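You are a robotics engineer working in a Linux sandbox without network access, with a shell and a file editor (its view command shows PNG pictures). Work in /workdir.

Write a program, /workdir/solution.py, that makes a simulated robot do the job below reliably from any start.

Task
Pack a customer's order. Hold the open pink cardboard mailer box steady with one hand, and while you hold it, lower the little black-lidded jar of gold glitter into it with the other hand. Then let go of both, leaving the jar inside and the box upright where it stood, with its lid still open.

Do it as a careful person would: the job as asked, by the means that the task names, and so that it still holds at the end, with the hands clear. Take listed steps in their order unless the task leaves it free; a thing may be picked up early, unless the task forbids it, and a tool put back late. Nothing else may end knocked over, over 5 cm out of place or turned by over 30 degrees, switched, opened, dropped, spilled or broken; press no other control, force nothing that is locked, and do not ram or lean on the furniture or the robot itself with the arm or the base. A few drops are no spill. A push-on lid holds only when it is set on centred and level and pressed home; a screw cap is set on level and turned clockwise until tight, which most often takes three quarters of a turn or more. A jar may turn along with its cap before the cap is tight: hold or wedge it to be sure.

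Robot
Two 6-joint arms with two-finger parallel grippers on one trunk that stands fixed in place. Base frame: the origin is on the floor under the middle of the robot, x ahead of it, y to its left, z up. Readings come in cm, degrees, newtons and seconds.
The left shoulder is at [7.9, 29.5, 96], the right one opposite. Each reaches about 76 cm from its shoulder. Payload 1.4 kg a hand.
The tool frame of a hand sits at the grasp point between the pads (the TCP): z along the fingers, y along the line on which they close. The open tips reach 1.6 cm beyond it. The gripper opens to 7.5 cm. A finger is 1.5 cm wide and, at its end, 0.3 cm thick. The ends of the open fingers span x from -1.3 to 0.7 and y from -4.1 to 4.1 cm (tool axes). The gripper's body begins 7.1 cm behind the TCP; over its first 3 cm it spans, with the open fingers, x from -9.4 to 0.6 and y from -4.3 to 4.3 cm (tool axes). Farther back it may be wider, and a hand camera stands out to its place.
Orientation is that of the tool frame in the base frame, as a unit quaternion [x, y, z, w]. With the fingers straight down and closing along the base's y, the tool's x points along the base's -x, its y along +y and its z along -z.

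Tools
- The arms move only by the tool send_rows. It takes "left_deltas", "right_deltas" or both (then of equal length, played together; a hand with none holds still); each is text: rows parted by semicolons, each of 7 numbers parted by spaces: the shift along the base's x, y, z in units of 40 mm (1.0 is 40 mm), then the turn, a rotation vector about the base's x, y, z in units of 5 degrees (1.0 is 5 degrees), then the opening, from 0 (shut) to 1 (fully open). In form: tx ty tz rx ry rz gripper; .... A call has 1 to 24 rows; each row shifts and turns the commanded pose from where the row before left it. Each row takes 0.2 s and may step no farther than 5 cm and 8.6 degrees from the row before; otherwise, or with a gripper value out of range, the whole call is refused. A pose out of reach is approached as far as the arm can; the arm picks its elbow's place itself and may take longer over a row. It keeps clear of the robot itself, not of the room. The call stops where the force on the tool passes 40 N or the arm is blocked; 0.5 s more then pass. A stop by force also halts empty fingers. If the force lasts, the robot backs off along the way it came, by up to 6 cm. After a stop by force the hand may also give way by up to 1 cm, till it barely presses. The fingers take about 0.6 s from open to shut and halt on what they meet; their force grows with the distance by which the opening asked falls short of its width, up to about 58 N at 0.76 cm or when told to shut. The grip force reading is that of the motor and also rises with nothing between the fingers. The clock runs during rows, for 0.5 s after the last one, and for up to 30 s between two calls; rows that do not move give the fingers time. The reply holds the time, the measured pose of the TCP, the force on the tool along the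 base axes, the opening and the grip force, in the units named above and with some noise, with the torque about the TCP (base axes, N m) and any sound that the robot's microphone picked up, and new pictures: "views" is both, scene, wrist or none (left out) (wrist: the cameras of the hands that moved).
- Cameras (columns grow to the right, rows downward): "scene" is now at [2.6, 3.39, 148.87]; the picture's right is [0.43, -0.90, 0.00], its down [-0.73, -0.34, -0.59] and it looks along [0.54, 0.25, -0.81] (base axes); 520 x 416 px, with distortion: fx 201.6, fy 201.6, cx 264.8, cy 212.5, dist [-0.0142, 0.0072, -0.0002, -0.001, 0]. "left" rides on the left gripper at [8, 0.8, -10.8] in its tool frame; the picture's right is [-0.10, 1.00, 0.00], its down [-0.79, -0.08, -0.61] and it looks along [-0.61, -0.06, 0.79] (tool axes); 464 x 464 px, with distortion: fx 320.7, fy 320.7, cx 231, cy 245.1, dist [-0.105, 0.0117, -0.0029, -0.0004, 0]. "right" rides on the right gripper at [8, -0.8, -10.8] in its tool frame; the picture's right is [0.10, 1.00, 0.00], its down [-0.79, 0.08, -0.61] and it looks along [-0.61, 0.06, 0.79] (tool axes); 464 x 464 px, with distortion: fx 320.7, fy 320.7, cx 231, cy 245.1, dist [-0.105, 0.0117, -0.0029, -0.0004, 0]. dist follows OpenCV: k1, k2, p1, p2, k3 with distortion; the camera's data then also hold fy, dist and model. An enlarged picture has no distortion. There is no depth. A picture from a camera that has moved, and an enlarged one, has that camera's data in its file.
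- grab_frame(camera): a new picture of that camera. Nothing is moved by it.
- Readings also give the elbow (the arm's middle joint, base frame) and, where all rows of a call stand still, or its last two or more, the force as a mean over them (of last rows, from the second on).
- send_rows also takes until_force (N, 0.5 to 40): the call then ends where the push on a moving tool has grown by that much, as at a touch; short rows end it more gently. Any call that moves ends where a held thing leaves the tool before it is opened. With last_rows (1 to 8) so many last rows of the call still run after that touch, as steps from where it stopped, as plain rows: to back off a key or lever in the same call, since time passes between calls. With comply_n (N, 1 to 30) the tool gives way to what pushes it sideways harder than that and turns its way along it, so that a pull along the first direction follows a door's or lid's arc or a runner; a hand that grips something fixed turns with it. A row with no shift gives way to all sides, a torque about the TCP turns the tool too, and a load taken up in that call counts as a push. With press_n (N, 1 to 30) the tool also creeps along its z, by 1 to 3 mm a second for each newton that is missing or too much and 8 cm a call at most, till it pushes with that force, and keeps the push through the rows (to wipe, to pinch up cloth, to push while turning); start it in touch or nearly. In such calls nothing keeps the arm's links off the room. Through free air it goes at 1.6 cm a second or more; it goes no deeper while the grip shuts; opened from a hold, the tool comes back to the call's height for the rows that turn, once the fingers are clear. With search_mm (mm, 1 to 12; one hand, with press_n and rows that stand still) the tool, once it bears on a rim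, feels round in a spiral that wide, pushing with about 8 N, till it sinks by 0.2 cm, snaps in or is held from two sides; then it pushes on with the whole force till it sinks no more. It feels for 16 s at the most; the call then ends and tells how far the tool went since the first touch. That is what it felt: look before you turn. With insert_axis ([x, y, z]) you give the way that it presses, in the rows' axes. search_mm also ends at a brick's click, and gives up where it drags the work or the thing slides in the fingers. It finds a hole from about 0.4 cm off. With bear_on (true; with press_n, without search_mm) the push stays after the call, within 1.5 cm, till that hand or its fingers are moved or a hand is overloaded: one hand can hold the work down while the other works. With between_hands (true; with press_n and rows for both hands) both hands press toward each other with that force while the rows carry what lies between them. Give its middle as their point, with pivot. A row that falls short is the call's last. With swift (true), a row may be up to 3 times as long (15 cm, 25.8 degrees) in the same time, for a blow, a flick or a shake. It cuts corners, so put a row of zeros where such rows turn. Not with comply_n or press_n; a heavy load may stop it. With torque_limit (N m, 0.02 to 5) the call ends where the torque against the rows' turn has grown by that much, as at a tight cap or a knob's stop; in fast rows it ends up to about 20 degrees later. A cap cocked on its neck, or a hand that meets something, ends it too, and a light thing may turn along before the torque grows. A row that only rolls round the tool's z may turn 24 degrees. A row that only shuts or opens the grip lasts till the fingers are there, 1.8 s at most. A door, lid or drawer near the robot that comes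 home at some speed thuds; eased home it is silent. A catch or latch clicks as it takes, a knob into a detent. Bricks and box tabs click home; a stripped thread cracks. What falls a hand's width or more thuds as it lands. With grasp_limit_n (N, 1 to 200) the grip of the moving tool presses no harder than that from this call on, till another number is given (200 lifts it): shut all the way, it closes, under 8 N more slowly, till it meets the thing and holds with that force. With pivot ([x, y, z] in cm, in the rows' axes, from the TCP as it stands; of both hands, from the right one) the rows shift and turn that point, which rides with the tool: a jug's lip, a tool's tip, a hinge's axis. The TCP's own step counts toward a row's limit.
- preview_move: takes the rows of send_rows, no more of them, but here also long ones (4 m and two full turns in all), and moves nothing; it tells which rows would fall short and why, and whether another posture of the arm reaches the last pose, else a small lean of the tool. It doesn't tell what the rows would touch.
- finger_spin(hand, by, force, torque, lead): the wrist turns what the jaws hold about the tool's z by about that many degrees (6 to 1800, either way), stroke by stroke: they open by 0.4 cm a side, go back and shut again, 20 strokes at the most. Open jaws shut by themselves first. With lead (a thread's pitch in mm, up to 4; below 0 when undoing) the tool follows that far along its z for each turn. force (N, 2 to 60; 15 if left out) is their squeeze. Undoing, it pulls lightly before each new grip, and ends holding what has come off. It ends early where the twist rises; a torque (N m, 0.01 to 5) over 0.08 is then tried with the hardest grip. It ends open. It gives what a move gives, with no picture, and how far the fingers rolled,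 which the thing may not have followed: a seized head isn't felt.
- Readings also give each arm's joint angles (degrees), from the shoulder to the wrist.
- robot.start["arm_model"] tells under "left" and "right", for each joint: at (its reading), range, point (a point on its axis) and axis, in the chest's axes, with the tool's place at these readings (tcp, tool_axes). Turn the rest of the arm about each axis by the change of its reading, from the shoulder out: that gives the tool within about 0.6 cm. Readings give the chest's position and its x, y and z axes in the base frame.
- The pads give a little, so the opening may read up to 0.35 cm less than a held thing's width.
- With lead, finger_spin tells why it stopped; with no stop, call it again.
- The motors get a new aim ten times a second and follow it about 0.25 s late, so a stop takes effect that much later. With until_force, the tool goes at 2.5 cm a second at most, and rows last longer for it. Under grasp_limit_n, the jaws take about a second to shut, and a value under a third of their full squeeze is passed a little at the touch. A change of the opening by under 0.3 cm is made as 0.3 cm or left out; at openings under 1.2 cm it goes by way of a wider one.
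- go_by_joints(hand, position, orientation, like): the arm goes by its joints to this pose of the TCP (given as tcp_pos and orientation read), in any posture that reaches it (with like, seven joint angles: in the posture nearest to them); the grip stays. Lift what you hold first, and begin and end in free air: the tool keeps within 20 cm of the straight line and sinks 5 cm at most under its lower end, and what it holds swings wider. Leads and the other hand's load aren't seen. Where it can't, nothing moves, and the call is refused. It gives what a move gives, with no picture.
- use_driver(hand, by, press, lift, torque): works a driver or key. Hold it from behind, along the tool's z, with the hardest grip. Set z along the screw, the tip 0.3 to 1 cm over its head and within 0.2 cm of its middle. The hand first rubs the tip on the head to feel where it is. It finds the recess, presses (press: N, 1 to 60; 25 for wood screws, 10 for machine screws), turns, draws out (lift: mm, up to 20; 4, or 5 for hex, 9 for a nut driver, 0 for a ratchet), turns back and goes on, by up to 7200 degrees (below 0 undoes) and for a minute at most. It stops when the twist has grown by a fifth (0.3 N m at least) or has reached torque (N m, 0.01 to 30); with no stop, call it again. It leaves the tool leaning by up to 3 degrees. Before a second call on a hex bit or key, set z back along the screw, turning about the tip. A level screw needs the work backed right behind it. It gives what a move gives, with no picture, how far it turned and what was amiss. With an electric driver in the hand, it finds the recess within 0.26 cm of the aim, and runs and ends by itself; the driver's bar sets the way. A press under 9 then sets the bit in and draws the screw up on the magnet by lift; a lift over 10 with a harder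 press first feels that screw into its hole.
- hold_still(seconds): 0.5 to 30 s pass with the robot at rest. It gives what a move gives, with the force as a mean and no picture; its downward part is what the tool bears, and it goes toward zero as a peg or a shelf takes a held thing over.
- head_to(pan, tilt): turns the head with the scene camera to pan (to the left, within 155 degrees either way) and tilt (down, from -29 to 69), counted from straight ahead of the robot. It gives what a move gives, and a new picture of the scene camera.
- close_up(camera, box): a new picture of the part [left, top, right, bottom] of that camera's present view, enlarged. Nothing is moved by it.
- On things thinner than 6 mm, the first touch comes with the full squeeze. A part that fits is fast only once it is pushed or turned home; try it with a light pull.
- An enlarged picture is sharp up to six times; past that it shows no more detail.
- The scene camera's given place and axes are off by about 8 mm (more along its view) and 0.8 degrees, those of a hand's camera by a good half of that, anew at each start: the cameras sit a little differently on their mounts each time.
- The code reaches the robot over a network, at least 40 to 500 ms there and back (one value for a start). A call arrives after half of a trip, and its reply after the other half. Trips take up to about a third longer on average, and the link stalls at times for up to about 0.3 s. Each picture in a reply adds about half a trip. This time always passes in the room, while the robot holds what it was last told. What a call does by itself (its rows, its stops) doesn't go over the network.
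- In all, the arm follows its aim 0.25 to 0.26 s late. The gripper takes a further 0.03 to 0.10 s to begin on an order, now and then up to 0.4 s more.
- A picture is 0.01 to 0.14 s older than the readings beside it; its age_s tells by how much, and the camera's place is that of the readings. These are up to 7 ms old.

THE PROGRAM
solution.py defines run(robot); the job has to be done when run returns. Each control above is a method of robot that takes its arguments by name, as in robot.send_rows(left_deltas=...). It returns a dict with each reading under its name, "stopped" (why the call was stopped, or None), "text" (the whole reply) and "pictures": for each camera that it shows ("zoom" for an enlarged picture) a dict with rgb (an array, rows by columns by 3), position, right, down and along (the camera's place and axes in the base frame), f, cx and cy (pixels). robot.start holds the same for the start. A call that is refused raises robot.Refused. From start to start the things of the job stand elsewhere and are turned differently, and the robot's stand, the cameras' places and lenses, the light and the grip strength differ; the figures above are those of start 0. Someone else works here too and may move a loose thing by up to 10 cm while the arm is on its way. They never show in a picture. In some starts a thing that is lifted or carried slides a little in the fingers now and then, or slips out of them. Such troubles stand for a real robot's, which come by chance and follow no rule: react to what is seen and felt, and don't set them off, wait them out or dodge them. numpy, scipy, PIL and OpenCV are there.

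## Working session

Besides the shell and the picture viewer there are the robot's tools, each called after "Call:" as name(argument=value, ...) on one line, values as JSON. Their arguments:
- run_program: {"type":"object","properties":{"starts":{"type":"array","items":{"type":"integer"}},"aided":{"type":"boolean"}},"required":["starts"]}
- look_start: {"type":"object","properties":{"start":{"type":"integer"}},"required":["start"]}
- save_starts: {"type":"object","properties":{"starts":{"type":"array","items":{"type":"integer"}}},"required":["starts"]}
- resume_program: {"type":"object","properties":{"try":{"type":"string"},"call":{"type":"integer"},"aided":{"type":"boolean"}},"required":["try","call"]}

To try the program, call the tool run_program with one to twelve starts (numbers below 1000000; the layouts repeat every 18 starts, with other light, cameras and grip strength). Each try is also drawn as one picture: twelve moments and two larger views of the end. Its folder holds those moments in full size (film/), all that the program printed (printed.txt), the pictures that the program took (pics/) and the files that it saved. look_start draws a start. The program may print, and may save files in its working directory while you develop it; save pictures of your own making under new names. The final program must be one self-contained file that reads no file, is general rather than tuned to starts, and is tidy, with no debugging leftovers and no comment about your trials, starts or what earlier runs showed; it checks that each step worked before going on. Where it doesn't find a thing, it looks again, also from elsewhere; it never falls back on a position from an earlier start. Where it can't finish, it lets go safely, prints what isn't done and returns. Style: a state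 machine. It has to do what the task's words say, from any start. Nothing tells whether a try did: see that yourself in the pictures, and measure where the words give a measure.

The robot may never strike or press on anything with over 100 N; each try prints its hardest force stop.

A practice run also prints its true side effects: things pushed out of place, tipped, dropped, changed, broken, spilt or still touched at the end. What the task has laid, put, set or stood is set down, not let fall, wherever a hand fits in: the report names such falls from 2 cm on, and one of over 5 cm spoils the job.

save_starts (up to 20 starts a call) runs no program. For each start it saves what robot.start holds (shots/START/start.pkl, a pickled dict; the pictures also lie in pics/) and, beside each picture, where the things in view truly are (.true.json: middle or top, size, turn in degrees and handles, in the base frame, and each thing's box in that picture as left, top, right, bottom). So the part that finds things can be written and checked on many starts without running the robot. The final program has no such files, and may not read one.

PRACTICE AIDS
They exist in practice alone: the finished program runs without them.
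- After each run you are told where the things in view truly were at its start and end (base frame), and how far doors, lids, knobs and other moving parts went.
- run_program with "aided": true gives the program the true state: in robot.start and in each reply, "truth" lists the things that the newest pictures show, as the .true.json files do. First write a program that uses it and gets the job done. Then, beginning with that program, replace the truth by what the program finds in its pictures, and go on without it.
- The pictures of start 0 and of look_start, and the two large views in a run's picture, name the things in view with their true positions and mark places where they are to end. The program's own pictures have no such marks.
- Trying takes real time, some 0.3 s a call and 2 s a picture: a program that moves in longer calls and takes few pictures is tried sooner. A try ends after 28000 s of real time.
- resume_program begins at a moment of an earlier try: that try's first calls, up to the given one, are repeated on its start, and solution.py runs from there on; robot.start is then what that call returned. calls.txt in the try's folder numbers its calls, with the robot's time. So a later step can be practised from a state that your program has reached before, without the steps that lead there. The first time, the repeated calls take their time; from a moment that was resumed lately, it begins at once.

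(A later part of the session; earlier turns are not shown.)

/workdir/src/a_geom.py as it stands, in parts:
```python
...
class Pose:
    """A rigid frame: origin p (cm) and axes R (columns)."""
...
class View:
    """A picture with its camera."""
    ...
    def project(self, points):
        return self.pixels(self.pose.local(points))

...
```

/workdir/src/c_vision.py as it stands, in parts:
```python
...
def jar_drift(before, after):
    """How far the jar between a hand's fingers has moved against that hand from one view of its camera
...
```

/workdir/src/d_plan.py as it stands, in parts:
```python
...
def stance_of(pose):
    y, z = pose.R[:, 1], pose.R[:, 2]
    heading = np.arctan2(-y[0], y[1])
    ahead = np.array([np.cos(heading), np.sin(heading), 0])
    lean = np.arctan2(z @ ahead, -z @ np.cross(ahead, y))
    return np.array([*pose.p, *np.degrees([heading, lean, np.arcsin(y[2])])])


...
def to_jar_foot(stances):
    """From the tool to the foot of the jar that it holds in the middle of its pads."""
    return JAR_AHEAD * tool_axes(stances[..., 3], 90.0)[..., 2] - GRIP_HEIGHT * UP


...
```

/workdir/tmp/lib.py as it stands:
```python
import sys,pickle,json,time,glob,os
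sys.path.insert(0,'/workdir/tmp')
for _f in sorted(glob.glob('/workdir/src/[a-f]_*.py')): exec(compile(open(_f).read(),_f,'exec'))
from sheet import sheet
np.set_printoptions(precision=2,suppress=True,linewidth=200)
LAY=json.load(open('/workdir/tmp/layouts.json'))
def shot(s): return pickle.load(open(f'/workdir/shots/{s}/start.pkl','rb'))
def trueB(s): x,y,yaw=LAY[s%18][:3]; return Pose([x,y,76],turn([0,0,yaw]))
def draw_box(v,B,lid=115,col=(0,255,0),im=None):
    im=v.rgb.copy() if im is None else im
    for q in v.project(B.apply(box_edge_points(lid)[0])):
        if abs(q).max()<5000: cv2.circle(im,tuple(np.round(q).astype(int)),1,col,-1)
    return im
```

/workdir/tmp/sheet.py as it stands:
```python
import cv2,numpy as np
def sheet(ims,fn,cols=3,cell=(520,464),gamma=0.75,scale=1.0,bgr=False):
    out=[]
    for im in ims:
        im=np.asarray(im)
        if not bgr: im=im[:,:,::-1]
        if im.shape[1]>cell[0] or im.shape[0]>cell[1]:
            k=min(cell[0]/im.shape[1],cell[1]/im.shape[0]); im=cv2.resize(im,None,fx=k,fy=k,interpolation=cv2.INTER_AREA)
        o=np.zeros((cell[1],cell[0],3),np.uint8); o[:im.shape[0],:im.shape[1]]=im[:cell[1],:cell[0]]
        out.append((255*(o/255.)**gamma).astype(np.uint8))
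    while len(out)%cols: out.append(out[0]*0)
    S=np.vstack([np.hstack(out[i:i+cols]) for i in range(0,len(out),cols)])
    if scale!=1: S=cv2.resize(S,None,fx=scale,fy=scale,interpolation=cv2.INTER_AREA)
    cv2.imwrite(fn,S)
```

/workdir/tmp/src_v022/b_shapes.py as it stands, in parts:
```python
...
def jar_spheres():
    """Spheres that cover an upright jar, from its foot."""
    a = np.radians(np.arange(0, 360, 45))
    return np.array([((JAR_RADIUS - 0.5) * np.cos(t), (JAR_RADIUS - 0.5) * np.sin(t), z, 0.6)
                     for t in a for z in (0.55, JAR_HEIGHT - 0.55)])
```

View /workdir/runs/023_start136/film.png

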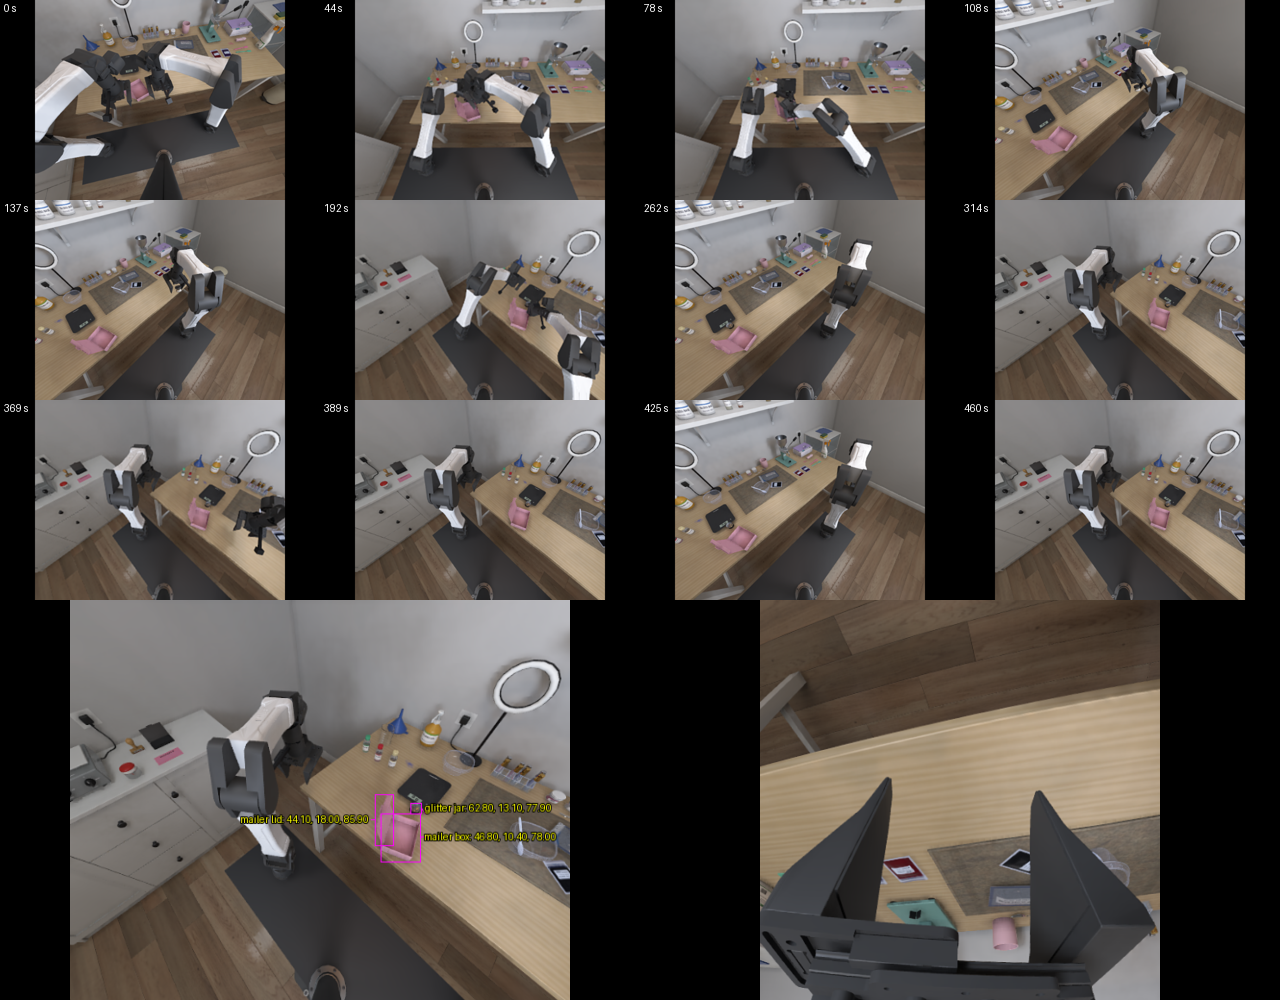

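```bash
cd /workdir; cat > tmp/c1.py <<'EOF'
exec(open('/workdir/tmp/lib.py').read())
def pairs(run):
    log=pickle.load(open(f'runs/{run}/log.pkl','rb'))
    E=[e for e in log if e['state'] in('release_jar',) and 'pose' in e]
    out=[]
    for e in E:
        v=View(e['pic']); v.pose=Pose(*e['pose']); v.tool=Pose(*e['tool']); v.e=e; out.append(v)
    return out
if __name__=='__main__':
  ims=[]
  for run in sys.argv[1:]:
    V=pairs(run)
    for v in V[:2]:
        im=v.rgb.copy(); foot=v.tool.p+to_jar_foot(stance_of(v.tool)); o=v.project(foot+jar_spheres()[:,:3])
        cv2.rectangle(im,tuple(o.min(0).astype(int)),tuple(o.max(0).astype(int)),(0,255,0),1); ims.append(im[60:380,60:400])
    print(run,jar_drift(V[0],V[1]))
  n=len(ims); ims+= [ims[0]*0]*(-n%4)
  cv2.imwrite('tmp/a.png',np.vstack([np.hstack(ims[i:i+4]) for i in range(0,len(ims),4)])[...,::-1])
EOF
python3 tmp/c1.py 023_start136 023_start154 023_start172 023_start147 023_start165 023_start183
```

```text
023_start136 (np.float64(4.81588380356625), np.float64(1.7301578307587615))
023_start154 (np.float64(4.518908095727451), np.float64(1.5878486893177022))
023_start172 None
023_start147 (np.float64(6.127386625612222), np.float64(2.1045172333426594))
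023_start165 (np.float64(1.457453961566216), np.float64(1.4526414382875603))
023_start183 (np.float64(1.2952632322333766), np.float64(1.2857432402810551))
```

View /workdir/tmp/a.png

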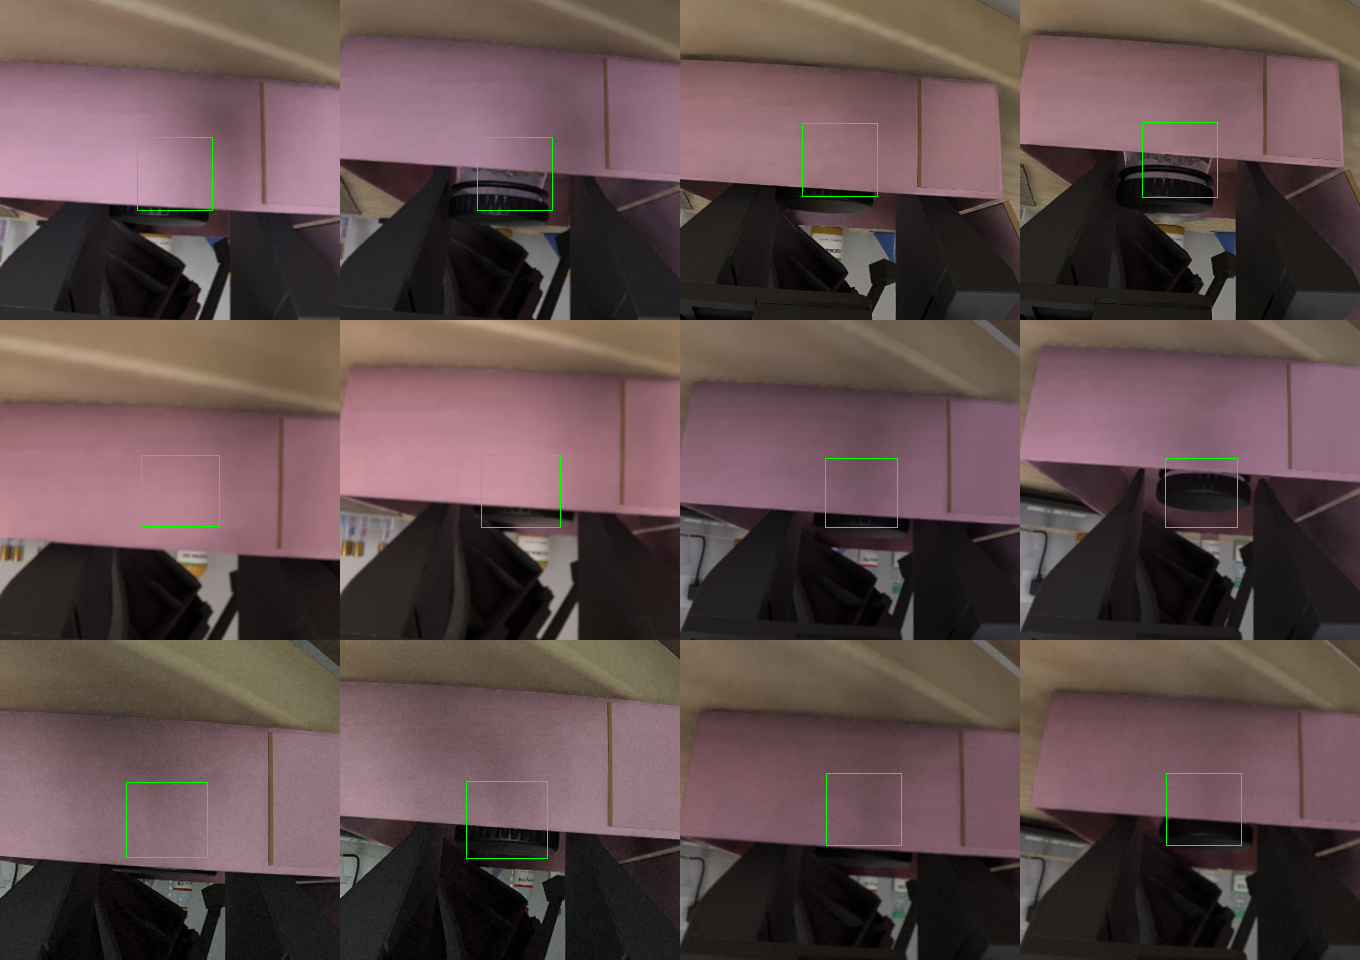

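```bash
cd /workdir; cat tmp/s2.py; python3 tmp/s2.py 023 022 021 011; awk '/^PICK_JAR/{p=1} p{print} /^SURVEY/{if(p)exit}' runs/023_start169/trace.txt | cut -c1-190 | head -60
```

```text
exec(open('/workdir/tmp/lib.py').read())
rows=[]
for pat in sys.argv[1:]:
  for p in sorted(glob.glob('/workdir/runs/%s_*/log.pkl'%pat)):
    L=pickle.load(open(p,'rb'))
    es=[e for e in L if e['state']=='lower_jar' and 'box' in e and e['r'][e['cam']+'_grip_width']>3 and e['r'][e['cam']+'_grip_width']<4.6]
    if not es: continue
    e=es[-1]; t=e['truth']; B=Pose(np.array(t['mailer box']['centre'])-2*UP,turn([0,0,t['mailer box']['yaw']]))
    T=B@Pose(*e['box'][:2]).inverse()@Pose(*e['tool']); s=stance_of(T); h=np.radians(s[3])
    d=np.array(t['glitter jar']['centre'])-1.6*UP-T.p
    rows.append([d[0]*np.cos(h)+d[1]*np.sin(h),-d[0]*np.sin(h)+d[1]*np.cos(h),-d[2]])
    print(p[14:-8].ljust(13),'fwd %5.2f side %5.2f height %.2f'%tuple(rows[-1]),'lean %.0f w %.2f'%(s[4],e['r'][e['cam']+'_grip_width']))
print(np.mean(rows,0),np.std(rows,0))
023_start129  fwd  0.63 side  0.10 height 2.03 lean 39 w 4.09
023_start136  fwd  0.70 side  0.06 height 2.11 lean 40 w 4.03
023_start147  fwd  0.36 side  0.01 height 2.38 lean 40 w 4.03
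023_start154  fwd  0.78 side  0.13 height 2.13 lean 40 w 4.03
023_start165  fwd  0.62 side -0.04 height 2.06 lean 40 w 4.11
023_start169  fwd  0.59 side  0.09 height 1.79 lean 45 w 4.10
023_start172  fwd  0.51 side  0.09 height 2.09 lean 45 w 3.98
023_start183  fwd  0.45 side -0.01 height 2.31 lean 40 w 4.05
022_start136  fwd  0.78 side  0.03 height 1.83 lean 30 w 4.06
022_start137  fwd  0.68 side -0.02 height 2.03 lean 40 w 4.08
022_start139  fwd  0.70 side -0.01 height 2.12 lean 42 w 4.00
022_start151  fwd  0.54 side  0.10 height 2.15 lean 45 w 4.04
021_start115  fwd  0.26 side  0.07 height 2.31 lean 46 w 4.00
021_start125  fwd  0.38 side  0.01 height 2.16 lean 35 w 4.10
021_start126  fwd  0.67 side  0.02 height 1.82 lean 40 w 4.07
021_start127  fwd  0.52 side -0.04 height 1.82 lean 40 w 4.11
021_start128  fwd  0.97 side -0.19 height 2.23 lean 31 w 4.05
021_start129  fwd  0.60 side -0.02 height 2.05 lean 39 w 4.06
021_start130  fwd  0.53 side -0.01 height 2.15 lean 39 w 4.09
021_start131  fwd  0.33 side -0.02 height 1.76 lean 45 w 4.04
021_start132  fwd  0.62 side  0.01 height 2.09 lean 45 w 4.07
021_start133  fwd  0.50 side  0.06 height 2.07 lean 44 w 4.03
021_start134  fwd  0.47 side  0.04 height 1.78 lean 45 w 4.09
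021_start135  fwd  0.76 side  0.03 height 2.01 lean 41 w 4.03
011_start101  fwd  0.27 side  0.14 height 1.92 lean 39 w 4.03
011_start102  fwd  0.75 side  0.00 height 2.15 lean 40 w 4.00
011_start104  fwd  0.09 side -0.01 height 2.26 lean 45 w 4.00
011_start105  fwd  0.53 side  0.04 height 1.92 lean 35 w 4.10
011_start106  fwd  0.07 side  0.13 height 2.31 lean 40 w 4.02
011_start107  fwd  0.21 side  0.08 height 2.02 lean 41 w 4.00
011_start108  fwd  0.57 side  0.01 height 2.21 lean 40 w 4.06
011_start109  fwd -0.14 side -0.09 height 1.92 lean 40 w 3.98
011_start20   fwd  0.03 side  0.01 height 2.17 lean 40 w 3.99
011_start29   fwd  0.25 side  0.05 height 2.04 lean 35 w 4.02
011_start33   fwd  0.82 side  0.12 height 2.18 lean 36 w 4.02
[0.5  0.03 2.07] [0.25 0.07 0.16]
PICK_JAR 37s truth box [56.6, 11.7, 78.0] -10.0/0 jar [59.0, -8.0, 77.6]/0
  route gap 2.9 to [ 58.36 -11.42  84.26  60.    45.     0.  ]
  #21 40.7s r n=7 d=[  2.69 -12.16  -6.68] r=[  1.6   1.  -15.7]  -> [ 58.26 -10.03  84.46] w=7.50 g=0 F=[-5. -0.  1.] 
  jar True [59.51 -9.44 75.53] from [59.62 -9.24 75.83] sh 1.00 dk 1.21 g 0.54 db 0.13
  #23 43.0s r n=6 d=[ 0.86  1.62 -2.55] r=[-0.1  0.4 -0.2]  -> [58.81 -8.51 81.61] w=7.50 g=0 F=[-5. -2.  1.] 
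  #24 44.3s r n=3 d=[0.31 0.1  0.3 ] r=[-0.2 -0.6 -0.4]  -> [59.13 -8.42 81.74] w=7.50 g=0 F=[-3.  0.  0.] 
  jar True [59.48 -9.23 75.84] from [59.51 -9.44 75.83] sh 1.00 dk 1.00 g 0.54 db 0.12
  #26 46.9s r n=7 d=[-0.04  0.22 -3.82] r=[-0.4 -0.2 -0.3]  -> [59.54 -8.03 78.38] w=7.50 g=0 F=[6. 0. 1.] 
  #27 48.1s r n=3 d=[-0.45 -0.17 -0.46] r=[-0.1  0.8  0.2]  -> [59.22 -8.19 78.  ] w=7.50 g=0 F=[1. 0. 1.] 
  #28 51.9s r n=1 d=[0. 0. 0.] r=[0. 0. 0.] {'grasp_limit_n': 7.5} -> [59.01 -8.31 77.67] w=4.11 g=7 F=[ 1. -1.  1.] 
  #29 52.8s r n=1 d=[0. 0. 0.] r=[0. 0. 0.] {'grasp_limit_n': 20} -> [59.01 -8.32 77.67] w=4.08 g=16 F=[-1. -1.  1.] 
LIFT_JAR 53s truth box [56.6, 11.7, 78.0] -10.0/0 jar [59.0, -8.0, 77.6]/0
  #31 55.4s r n=6 d=[0.  0.  5.6] r=[0. 0. 0.]  -> [58.53 -8.4  81.84] w=4.01 g=17 F=[ 2. -1. -2.] 
  drift [ 7.81 -7.81] truth box [56.6, 11.7, 78.0] -10.0/0 jar [58.5, -8.1, 78.7]/3
PUT_JAR_BACK 55s truth box [56.6, 11.7, 78.0] -10.0/0 jar [58.5, -8.1, 78.7]/3
  #33 57.7s r n=7 d=[ 0.48  0.08 -3.57] r=[ 0.5 -1.4 -0.1]  -> [59.54 -8.04 80.63] w=4.01 g=17 F=[-4. -2.  3.] 
  #34 59.0s r n=3 d=[ 0.   0.  -0.6] r=[0. 0. 0.]  -> [59.88 -7.89 80.58] w=4.01 g=17 F=[-5. -2.  4.] 
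  TROUBLE the jar did not come to stand
RECOVER 59s truth box [56.6, 11.7, 78.0] -11.0/0 jar [60.1, -7.5, 77.7]/4
  #36 62.2s r n=4 d=[0.   0.   2.68] r=[0. 0. 0.]  -> [59.44 -8.   80.71] w=4.01 g=18 F=[ 0.  1. -2.] 
  route gap 4.8 to [59.19 -9.7  83.49 59.73 44.76 -0.06]
  #37 63.7s r n=4 d=[-0.43 -0.32  2.56] r=[-0.5  0.9 -0.1]  -> [58.4  -8.46 82.63] w=4.01 g=17 F=[ 0.  0. -2.] 
  #38 65.9s r n=8 d=[ 0.61  0.14 -4.36] r=[ 0.3 -1.4  0.1]  -> [59.67 -8.15 80.65] w=4.01 g=18 F=[-1. -1.  2.] 
  #39 67.2s r n=3 d=[ 0.   0.  -0.6] r=[0. 0. 0.]  -> [59.94 -8.1  80.62] w=4.01 g=17 F=[ 1. -0.  4.] 
  #40 68.4s r n=3 d=[ 0.   0.  -0.6] r=[0. 0. 0.]  -> [60.24 -7.92 80.57] w=4.01 g=17 F=[-2. -0.  5.] 
  #41 69.5s r n=1 d=[0. 0. 0.] r=[0. 0. 0.]  -> [60.06 -8.   80.09] w=5.32 g=0 F=[0. 0. 2.] 
  #43 71.2s r n=4 d=[0.  0.  1.3] r=[0. 0. 0.]  -> [59.6  -8.08 79.87] w=5.32 g=0 F=[ 3. -0. -1.] 
  #44 72.7s r n=4 d=[0.46 0.08 1.52] r=[ 0.4 -1.2 -0.1]  -> [59.43 -8.23 79.93] w=5.32 g=0 F=[-1.  1. -3.] 
  #45 74.3s r n=5 d=[0.63 0.23 1.46] r=[ 0.6 -2.  -0. ]  -> [60.14 -8.08 81.44] w=5.32 g=0 F=[ 2.  1. -3.] 
  drift None truth box [56.6, 11.7, 78.0] -11.0/0 jar [60.2, -7.4, 77.6]/0
  #47 76.2s r n=5 d=[0.   0.   2.18] r=[0. 0. 0.]  -> [60.24 -8.02 83.62] w=5.32 g=0 F=[-2. -1. -2.] 
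  route gap 2.9 to [ 59.15 -11.32  87.7   59.71  47.05  -2.06]
  #48 77.8s r n=4 d=[-1.27 -1.92  3.86] r=[-0.   0.4  0.1]  -> [59.43 -9.8  88.13] w=5.32 g=0 F=[ 5.  2. -1.] 
  #49 78.9s l n=1 d=[0. 0. 0.] r=[0. 0. 0.]  -> [62.99 17.94 78.69] w=5.30 g=0 F=[-0.  0.  2.] 
  #50 81.2s l n=8 d=[0.   0.   4.69] r=[0. 0. 0.]  -> [62.27 17.93 81.45] w=5.30 g=0 F=[-0.  1. -2.] 
  route gap 1.3 to [ 62.12  18.37  85.44 -54.42  39.89   0.26]
  #51 83.6s l n=4 d=[-0.41  1.57  3.54] r=[-0.2 -1.9  0.1]  -> [62.15 19.28 85.43] w=5.30 g=0 F=[ 6. -0. -0.] 
SURVEY 84s truth box [56.6, 11.7, 78.0] -11.0/0 jar [60.2, -7.4, 77.6]/0
```

```bash
cd /workdir && cat build.sh && wc -l src/*.py && cat src/f_job.py
```

```text
#!/bin/bash
cd /workdir; cat src/[a-f]_*.py > solution.py
if [ -n "$2" ]; then echo "FAULT = '$2'" >> solution.py; cat src/y_fault.py >> solution.py; fi
if [ "$1" = debug ]; then cat src/z_debug.py >> solution.py; fi
python3 -m py_compile solution.py && wc -l solution.py
  188 src/a_geom.py
   53 src/b_shapes.py
  265 src/c_vision.py
  291 src/d_plan.py
  144 src/e_robot.py
  431 src/f_job.py
   29 src/y_fault.py
   73 src/z_debug.py
 1474 total


# ---------------------------------------------------------------- the job

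PARKS = ({"left": (26, 44, 100, 20, 10, 0), "right": (26, -44, 100, -20, 10, 0)},
         {"left": (14, 56, 102, 60, 10, 0), "right": (14, -56, 102, -60, 10, 0)})
HEAD_TURNS = ((0, 55), (-45, 55), (45, 55))
BOX_GRIP_FORCE, JAR_TOUCH_FORCE, JAR_GRIP_FORCE = 10, 7.5, 20
TROUBLES_ALLOWED, NEW_GRIPS_ALLOWED = 4, 3


class State(Enum):
    SURVEY = auto()
    PLAN_ALL = auto()
    HOLD_BOX = auto()
    STRAIGHTEN_BOX = auto()
    SIGHT_BOX = auto()
    PLAN_PACKING = auto()
    PICK_JAR = auto()
    LIFT_JAR = auto()
    PUT_JAR_BACK = auto()
    CARRY_JAR = auto()
    LOWER_JAR = auto()
    RELEASE_JAR = auto()
    RELEASE_BOX = auto()
    CHECK = auto()
    RECOVER = auto()
    GIVE_UP = auto()
    END = auto()


class Job:
    def __init__(self, robot):
        self.rig = Rig(robot)
        self.holder, self.packer = self.rig.left, self.rig.right
        self.world = self.box_stood = self.plan = self.picked_at = self.grip_view = None
        self.box_touched = self.jar_set_down = False
        self.jar_slid, self.troubles, self.new_grips = 0.0, 0, 0

    def run(self):
        state = State.SURVEY
        while state is not State.END:
            try:
                state = getattr(self, state.name.lower())()
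            except (Trouble, self.rig.robot.Refused) as trouble:
                print(f"{state.name}: {trouble}")
                self.troubles += 1
                state = State.RECOVER if self.troubles <= TROUBLES_ALLOWED + 1 else State.GIVE_UP

    # ------------------------------------------------------------ states

    def survey(self):
        self.look_over()
        if not self.box_touched or self.world.box.gap(self.box_stood)[0] > 6.0:
            self.box_stood = self.world.box
        return State.PLAN_ALL

    def plan_all(self):
        self.plan = None
        for holder, packer in ((self.rig.left, self.rig.right), (self.rig.right, self.rig.left)):
            plan = plan_job(self.world, holder, packer, bound=self.plan.cost - 0.2 if self.plan else WORST_COST)
            if plan:
                self.plan, self.holder, self.packer = plan, holder, packer
        if not self.plan:
            raise Trouble("there is no room for both hands at the box")
        return State.HOLD_BOX

    def hold_box(self):
        """Comes down on the box's wall, guided by the hand's camera, and pinches it."""
        hand, hold = self.holder, self.plan.hold
        hover = withdrawn(hold, HOLD_HOVER)
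        with hand.trying(hold):
            self.approach(hand, hold, hold[:3], HOLD_OPENING)
            hand.follow([hover], STEADY)
            self.sight(hand, 0.6)
            hand.settle(hover, height=0.8)
            self.box_touched = True
            hand.follow([hold], SLOW)
            self.sight(hand, 0.3)
            if hand.settle(hold) > 0.8:
                raise Trouble("the fingers did not get down to the box")
            hand.grip(0, grasp_limit_n=BOX_GRIP_FORCE)
            self.check_hold()
        return State.STRAIGHTEN_BOX

    def straighten_box(self):
        """Takes the box back toward where it stood, should a pinch have swivelled it."""
        hand, box = self.holder, self.world.box
        distance, angle = box.gap(self.box_stood)
        if distance > 0.9 or angle > 5.0:
            held = hand.pose.inverse() @ box
            goals = (box.toward(self.box_stood, share) @ held.inverse() for share in (1.0, 0.7, 0.4))
            goal = next((goal for goal in goals if hand.reach(stance_of(goal)[None])[1][0] > 0), hand.pose)
            hand.follow([np.r_[goal.p[:2], hand.pose.p[2], stance_of(goal)[3:]]], SLOW / 2)
            self.world.box = laid_flat(hand.pose @ held, self.world.table)
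            self.check_hold()
        return State.SIGHT_BOX

    def sight_box(self):
        """Lets the packing hand learn from the box where it truly is."""
        with self.packer.trying(self.plan.place):
            self.approach(self.packer, withdrawn(self.plan.place, 2), self.world.box.p + 2 * UP, FULL_OPENING)
        return State.PLAN_PACKING

    def plan_packing(self):
        plan = plan_job(self.world, self.holder, self.packer, self.holder.stance)
        if not plan:
            self.holder.failed.append(self.plan.hold)
            raise Trouble("the jar can't be packed with the box held this way")
        self.plan = plan
        return State.PICK_JAR

    def pick_jar(self):
        """Comes down on the jar, guided by the hand's camera, and grips it."""
        hand, pick = self.packer, self.plan.pick.copy()
        hand.opening = FULL_OPENING
        with hand.trying(pick):
            self.travel(hand, self.viewpoint(hand, pick, pick[:3]))
        for _ in range(2):
            self.spot_jar()
            pick[:3] = self.world.jar - to_jar_foot(pick)
            if np.linalg.norm(pick - self.plan.pick) > 2.5:
                return State.PLAN_PACKING
            hand.settle(withdrawn(pick, 4), height=0.8)
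        with hand.trying(pick):
            hand.follow([pick], SLOW)
            if hand.settle(pick) > 0.8:
                raise Trouble("the fingers did not get down to the jar")
            hand.grip(0, grasp_limit_n=JAR_TOUCH_FORCE)
            hand.grip(0, grasp_limit_n=JAR_GRIP_FORCE)
            self.picked_at, self.grip_view, self.jar_slid = hand.stance, hand.view(), 0.0
            if not self.holds_jar():
                raise Trouble("the jar is not between the fingers")
        return State.LIFT_JAR

    def lift_jar(self):
        self.rise()
        if self.jar_sits_well() or self.new_grips >= NEW_GRIPS_ALLOWED:
            return State.CARRY_JAR
        return State.PUT_JAR_BACK

    def put_jar_back(self):
        """Sets a jar that has slid in the fingers down again, to take a new grip."""
        print("The jar has slid in the fingers and is gripped anew.")
        self.new_grips += 1
        self.set_down(self.picked_at, 0.0)
        self.let_jar_go()
        self.back_off(self.packer)
        return State.PICK_JAR

    def carry_jar(self):
        with self.packer.trying(self.plan.place):
            self.carry_to(self.plan.place)
        self.jar_sits_well()
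        return State.LOWER_JAR

    def lower_jar(self):
        """Lowers the jar to the box's floor, with the box still held."""
        hand, place = self.packer, self.plan.place
        self.check_hold()
        with hand.trying(place):
            self.sight(hand, 0.6)
            hand.settle(withdrawn(place, CARRY_LIFT - BOX_FLOOR + self.jar_slid), height=0.8)
            hand.follow([withdrawn(place, 2.5)], SLOW)
            self.sight(hand, 0.3)
            self.set_down(place, BOX_FLOOR)
        self.jar_set_down = True
        return State.RELEASE_JAR

    def release_jar(self):
        hand = self.packer
        self.world.jar = np.r_[(hand.pose.p + to_jar_foot(hand.stance))[:2], self.world.table + BOX_FLOOR]
        self.let_jar_go()
        self.back_off(hand)
        return State.RELEASE_BOX

    def release_box(self):
        self.holder.grip(HOLD_OPENING)
        self.back_off(self.holder)
        return State.CHECK

    def check(self):
        """Looks at the result with the hands clear."""
        self.look_over()
        if not self.world.inside_box(self.world.jar):
            self.jar_set_down = False
            raise Trouble("the jar is not in the box")
        distance, angle = self.box_stood.gap(self.world.box)
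        if distance > 3.0 or angle > 15.0:
            print(f"Not done: the jar is packed, but the box has moved by {distance:.1f} cm and {angle:.0f} degrees.")
        elif self.world.lid_angle < 95.0:
            print("Not done: the jar is packed, but the lid is no longer wide open.")
        else:
            print("Done: the jar is in the box, which stands open where it stood.")
        return State.END

    def recover(self):
        """Puts the jar back if it is in hand, lets go of the box and begins again."""
        self.rig.rest()
        if self.holds_jar():
            with suppress(Trouble):
                self.rise()
                self.carry_to(self.picked_at)
                self.set_down(self.picked_at, 0.0)
        self.let_go()
        if self.troubles > TROUBLES_ALLOWED:
            return State.GIVE_UP
        return State.CHECK if self.jar_set_down else State.SURVEY

    def give_up(self):
        with suppress(Trouble, self.rig.robot.Refused):
            self.let_go()
            self.park(PARKS[0])
        print("Not done: the jar was set down in the box, but that could not be checked."
              if self.jar_set_down else "Not done: the jar is not packed.")
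        return State.END

    # ------------------------------------------------------------ looking

    def look_over(self):
        """Finds the box and the jar with the head's camera, and failing that the jar with the hands' cameras."""
        box, last_seen = None, [self.world.jar] if self.world and self.world.jar is not None else []
        for park in PARKS:
            self.park(park)
            for pan, tilt in HEAD_TURNS:
                view = self.rig.head_view(pan, tilt)
                if not box and (box := self.box_in_scene(view)):
                    self.take_in(box)
                if box and self.jar_in_scene(view):
                    return
            if box and self.jar_from_above(last_seen):
                return self.park(PARKS[0])
        raise Trouble("the jar is not to be seen" if box else "the box is not to be seen")

    def take_in(self, box):
        first = self.world is None
        self.world = World(laid_flat(box.pose, box.pose.p[2]), box.lid_angle, None)
        if first:
            for hand in (self.holder, self.packer):
                self.locate(hand, hand.view(self.rig.robot.start["pictures"][hand.name]), 1.5)

    def box_in_scene(self, view):
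        for place in pink_places(view, TABLE_Z)[:3]:
            fit = find_box(self.rig.enlarged(view, place, 17), place)
            if fit and fit.good:
                return fit
        return None

    def note_jar(self, fit):
        if fit.good:
            self.world.jar = np.r_[fit.foot[:2], self.world.floor_at(fit.foot)]
        return fit.good

    def jar_in_scene(self, view):
        box = self.world.box
        if self.jar_set_down:
            near = self.rig.enlarged(view, box.p + 2 * UP, 12)
            if any(self.note_jar(JarFit(near, place, 0.1)) for place in cap_places(near, box.p, 8, box.p[2] + BOX_FLOOR)[:3]):
                return True
        return any(self.note_jar(JarFit(self.rig.enlarged(view, place + 2 * UP, 12), place, 0.1))
                   for place in cap_places(view, box.p, 45, box.p[2])[:6])

    def jar_from_above(self, last_seen):
        """Searches with the hands' cameras: where the jar last was, in the box and beside it."""
        for target in (*last_seen, *(self.world.box.p + [[0, 0, 0], [4, -20, 0], [4, 20, 0]])):
            self.park(PARKS[0])
            hand = min(self.holder, self.packer, key=lambda hand: self.lookout(hand, target)[0])
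            with suppress(Trouble):
                self.travel(hand, self.lookout(hand, target)[1])
            view = hand.view()
            if self.locate(hand, view, 1.5):
                view = hand.view()
            if any(self.note_jar(JarFit(view, place, 0.5)) for place in cap_places(view, target, 22, self.world.table)[:5]):
                return True
        return False

    def fit_box(self, hand, view, doubt, swivel=0.0):
        """The box in a hand's view, given by how many cm the hand's place is in doubt, and by how
        many degrees the box may have swivelled."""
        colours = Colours(view)
        other = self.other(hand).present_body()
        colours.disregard(view, other.centres[0], other.radii + 0.7)
        if hand is self.packer and self.holds_jar():
            colours.disregard(view, [view.tool.p - 0.8 * UP], [3.3])
        return BoxFit(view, colours, self.world.box, self.world.lid_angle, view.tool.p,
                      [doubt] * 3 + [2.7 * doubt] * 2 + [2.7 * doubt + swivel, 0.5])

    def locate(self, hand, view, doubt):
        """Learns where a hand is from its view of the box, if that is seen about where it should be."""
        fit = self.fit_box(hand, view, doubt)
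        error = self.world.box @ fit.pose.inverse()
        distance, angle = view.tool.gap(error @ view.tool)
        if not fit.good or distance > 1.0 + 1.5 * doubt or angle > 3.0 + 4.0 * doubt:
            return False
        hand.learn(view, error)
        return True

    def sight(self, hand, doubt):
        if not self.locate(hand, hand.view(), doubt):
            raise Trouble("the box is not where it was")

    def spot_jar(self):
        """Finds the jar anew with the packing hand's camera."""
        view, jar = self.packer.view(), self.world.jar
        for place in [jar, *cap_places(view, jar, 14, jar[2])[:4]]:
            fit = JarFit(view, place, 0.5)
            if self.note_jar(fit):
                self.packer.shift[2] += self.world.jar[2] - fit.foot[2]
                return
        raise Trouble("the jar is not where it was")

    def check_hold(self):
        """Sees that the box's wall is between the holding fingers, and where the box now is."""
        view = self.holder.view()
        fit = self.fit_box(self.holder, view, 0.6, swivel=5.0)
        x, y, z = np.abs(fit.pose.local(view.tool.p))
        at_wall = abs(min(BOX_DEPTH - x, BOX_WIDTH - y)) < 1.2 and z < BOX_RIM + 0.8
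        if not (fit.good and at_wall and 0.1 < self.holder.width < 3.0):
            raise Trouble("the box is not between the fingers")
        self.world.box = laid_flat(fit.pose, self.world.table)

    def holds_jar(self):
        return self.packer.opening == 0 and 3.0 < self.packer.width < 4.8

    def jar_sits_well(self):
        """Notes how far the jar has slid down in the fingers; tells whether they still have it squarely."""
        if not self.holds_jar():
            raise Trouble("the jar has slipped out of the fingers")
        drift = jar_drift(self.grip_view, self.packer.view())
        if drift:
            self.jar_slid = float(np.clip(drift[1], 0.0, 2.0))
        return drift is not None and drift[0] < 0.7 and self.packer.width > 2 * JAR_RADIUS - 0.25

    # ------------------------------------------------------------ moving

    def other(self, hand):
        return self.packer if hand is self.holder else self.holder

    def travel(self, hand, goal, with_jar=False):
        """Takes a free way to a stance, and another from wherever the arm could not go on."""
        for _ in range(3):
            route, gap = plan_route(self.world, hand, hand.stance, np.array(goal, float), max(hand.opening, hand.width),
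                                    self.other(hand).present_body(), with_jar)
            if gap < -0.3:
                break
            if hand.follow(route, STEADY if with_jar else FAST):
                return
        raise Trouble(f"the {hand.name} hand has no free way")

    def approach(self, hand, stance, target, opening):
        """Nears a stance at the box, and looks at the box from above its lid's height and again from close by."""
        hand.opening = FULL_OPENING
        self.travel(hand, self.lookout(hand, self.world.box.p)[1])
        self.sight(hand, 1.8 + self.troubles)
        hand.opening = opening
        self.travel(hand, self.viewpoint(hand, stance, target))
        self.sight(hand, 1.3)

    def viewpoint(self, hand, stance, target):
        return viewpoint(self.world, hand, stance, target, hand.opening, self.other(hand).present_body())

    def lookout(self, hand, place):
        return lookout(self.world, hand, place + BOX_RIM * UP, self.other(hand).present_body())

    def at_carrying_height(self, stance):
        """The stance above another at which the jar is just clear of the box's rim."""
        return np.r_[stance[:2], self.picked_at[2] + CARRY_LIFT + self.jar_slid, stance[3:]]

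    def rise(self):
        self.packer.follow([self.at_carrying_height(self.packer.stance)], STEADY)

    def carry_to(self, stance):
        self.travel(self.packer, self.at_carrying_height(stance), with_jar=True)

    def set_down(self, stance, floor):
        """Lowers the jar until it stands on a floor that lies so high above the table."""
        hand, height = self.packer, self.picked_at[2] + floor + self.jar_slid
        hand.follow([np.r_[stance[:2], height + 0.6, stance[3:]]], SLOW)
        if not hand.sink_to_touch(height - 1.5) or hand.pose.p[2] > height + 2.0:
            raise Trouble("the jar did not come to stand")
        if not self.holds_jar():
            raise Trouble("the jar has slipped out of the fingers")

    def let_jar_go(self):
        """Opens the fingers round the standing jar and raises them a little to see that it stays.
        A jar that comes along is set down again and the fingers are stroked down its side."""
        hand = self.packer
        hand.grip(RELEASE_OPENING)
        stance = hand.stance
        for stroke in (2.0, 2.5, 3.0, 3.0):
            before = hand.view()
            hand.settle(withdrawn(hand.stance, 1.3), across=0.6, height=0.4)
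            drift = jar_drift(before, hand.view())
            if not drift or drift[0] > 0.35:
                return
            hand.follow([stance], SLOW)
            hand.sink_to_touch(stance[2] - 1.0)
            hand.send(hand.rows_down(stroke, 6))
        raise Trouble("the jar clings to a finger")

    def back_off(self, hand):
        """Draws a hand straight up from the table, and back to where it has room."""
        stance = hand.stance
        if stance[2] - self.world.table < 10:
            hand.follow([withdrawn(stance, max(self.world.table + 8 - stance[2], 0))], SLOW)
            self.travel(hand, self.viewpoint(hand, stance, stance[:3]))

    def let_go(self):
        """Sets down whatever is still in hand, opens both hands and draws them back."""
        if self.holds_jar():
            self.packer.sink_to_touch(self.world.table)
            self.let_jar_go()
        for hand in (self.packer, self.holder):
            if hand.opening == 0:
                hand.grip(max(RELEASE_OPENING, hand.width + 1.2))
            if self.world:
                self.back_off(hand)

    def park(self, park, hands=None):
        for hand in hands or (self.packer, self.holder):
            goal = np.array(park[hand.name], float)
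            if hand.pose.gap(stance_pose(goal))[0] > 3:
                hand.opening = FULL_OPENING
                if self.world:
                    self.travel(hand, goal)
                else:
                    hand.follow([goal], FAST)


def run(robot):
    Job(robot).run()
```

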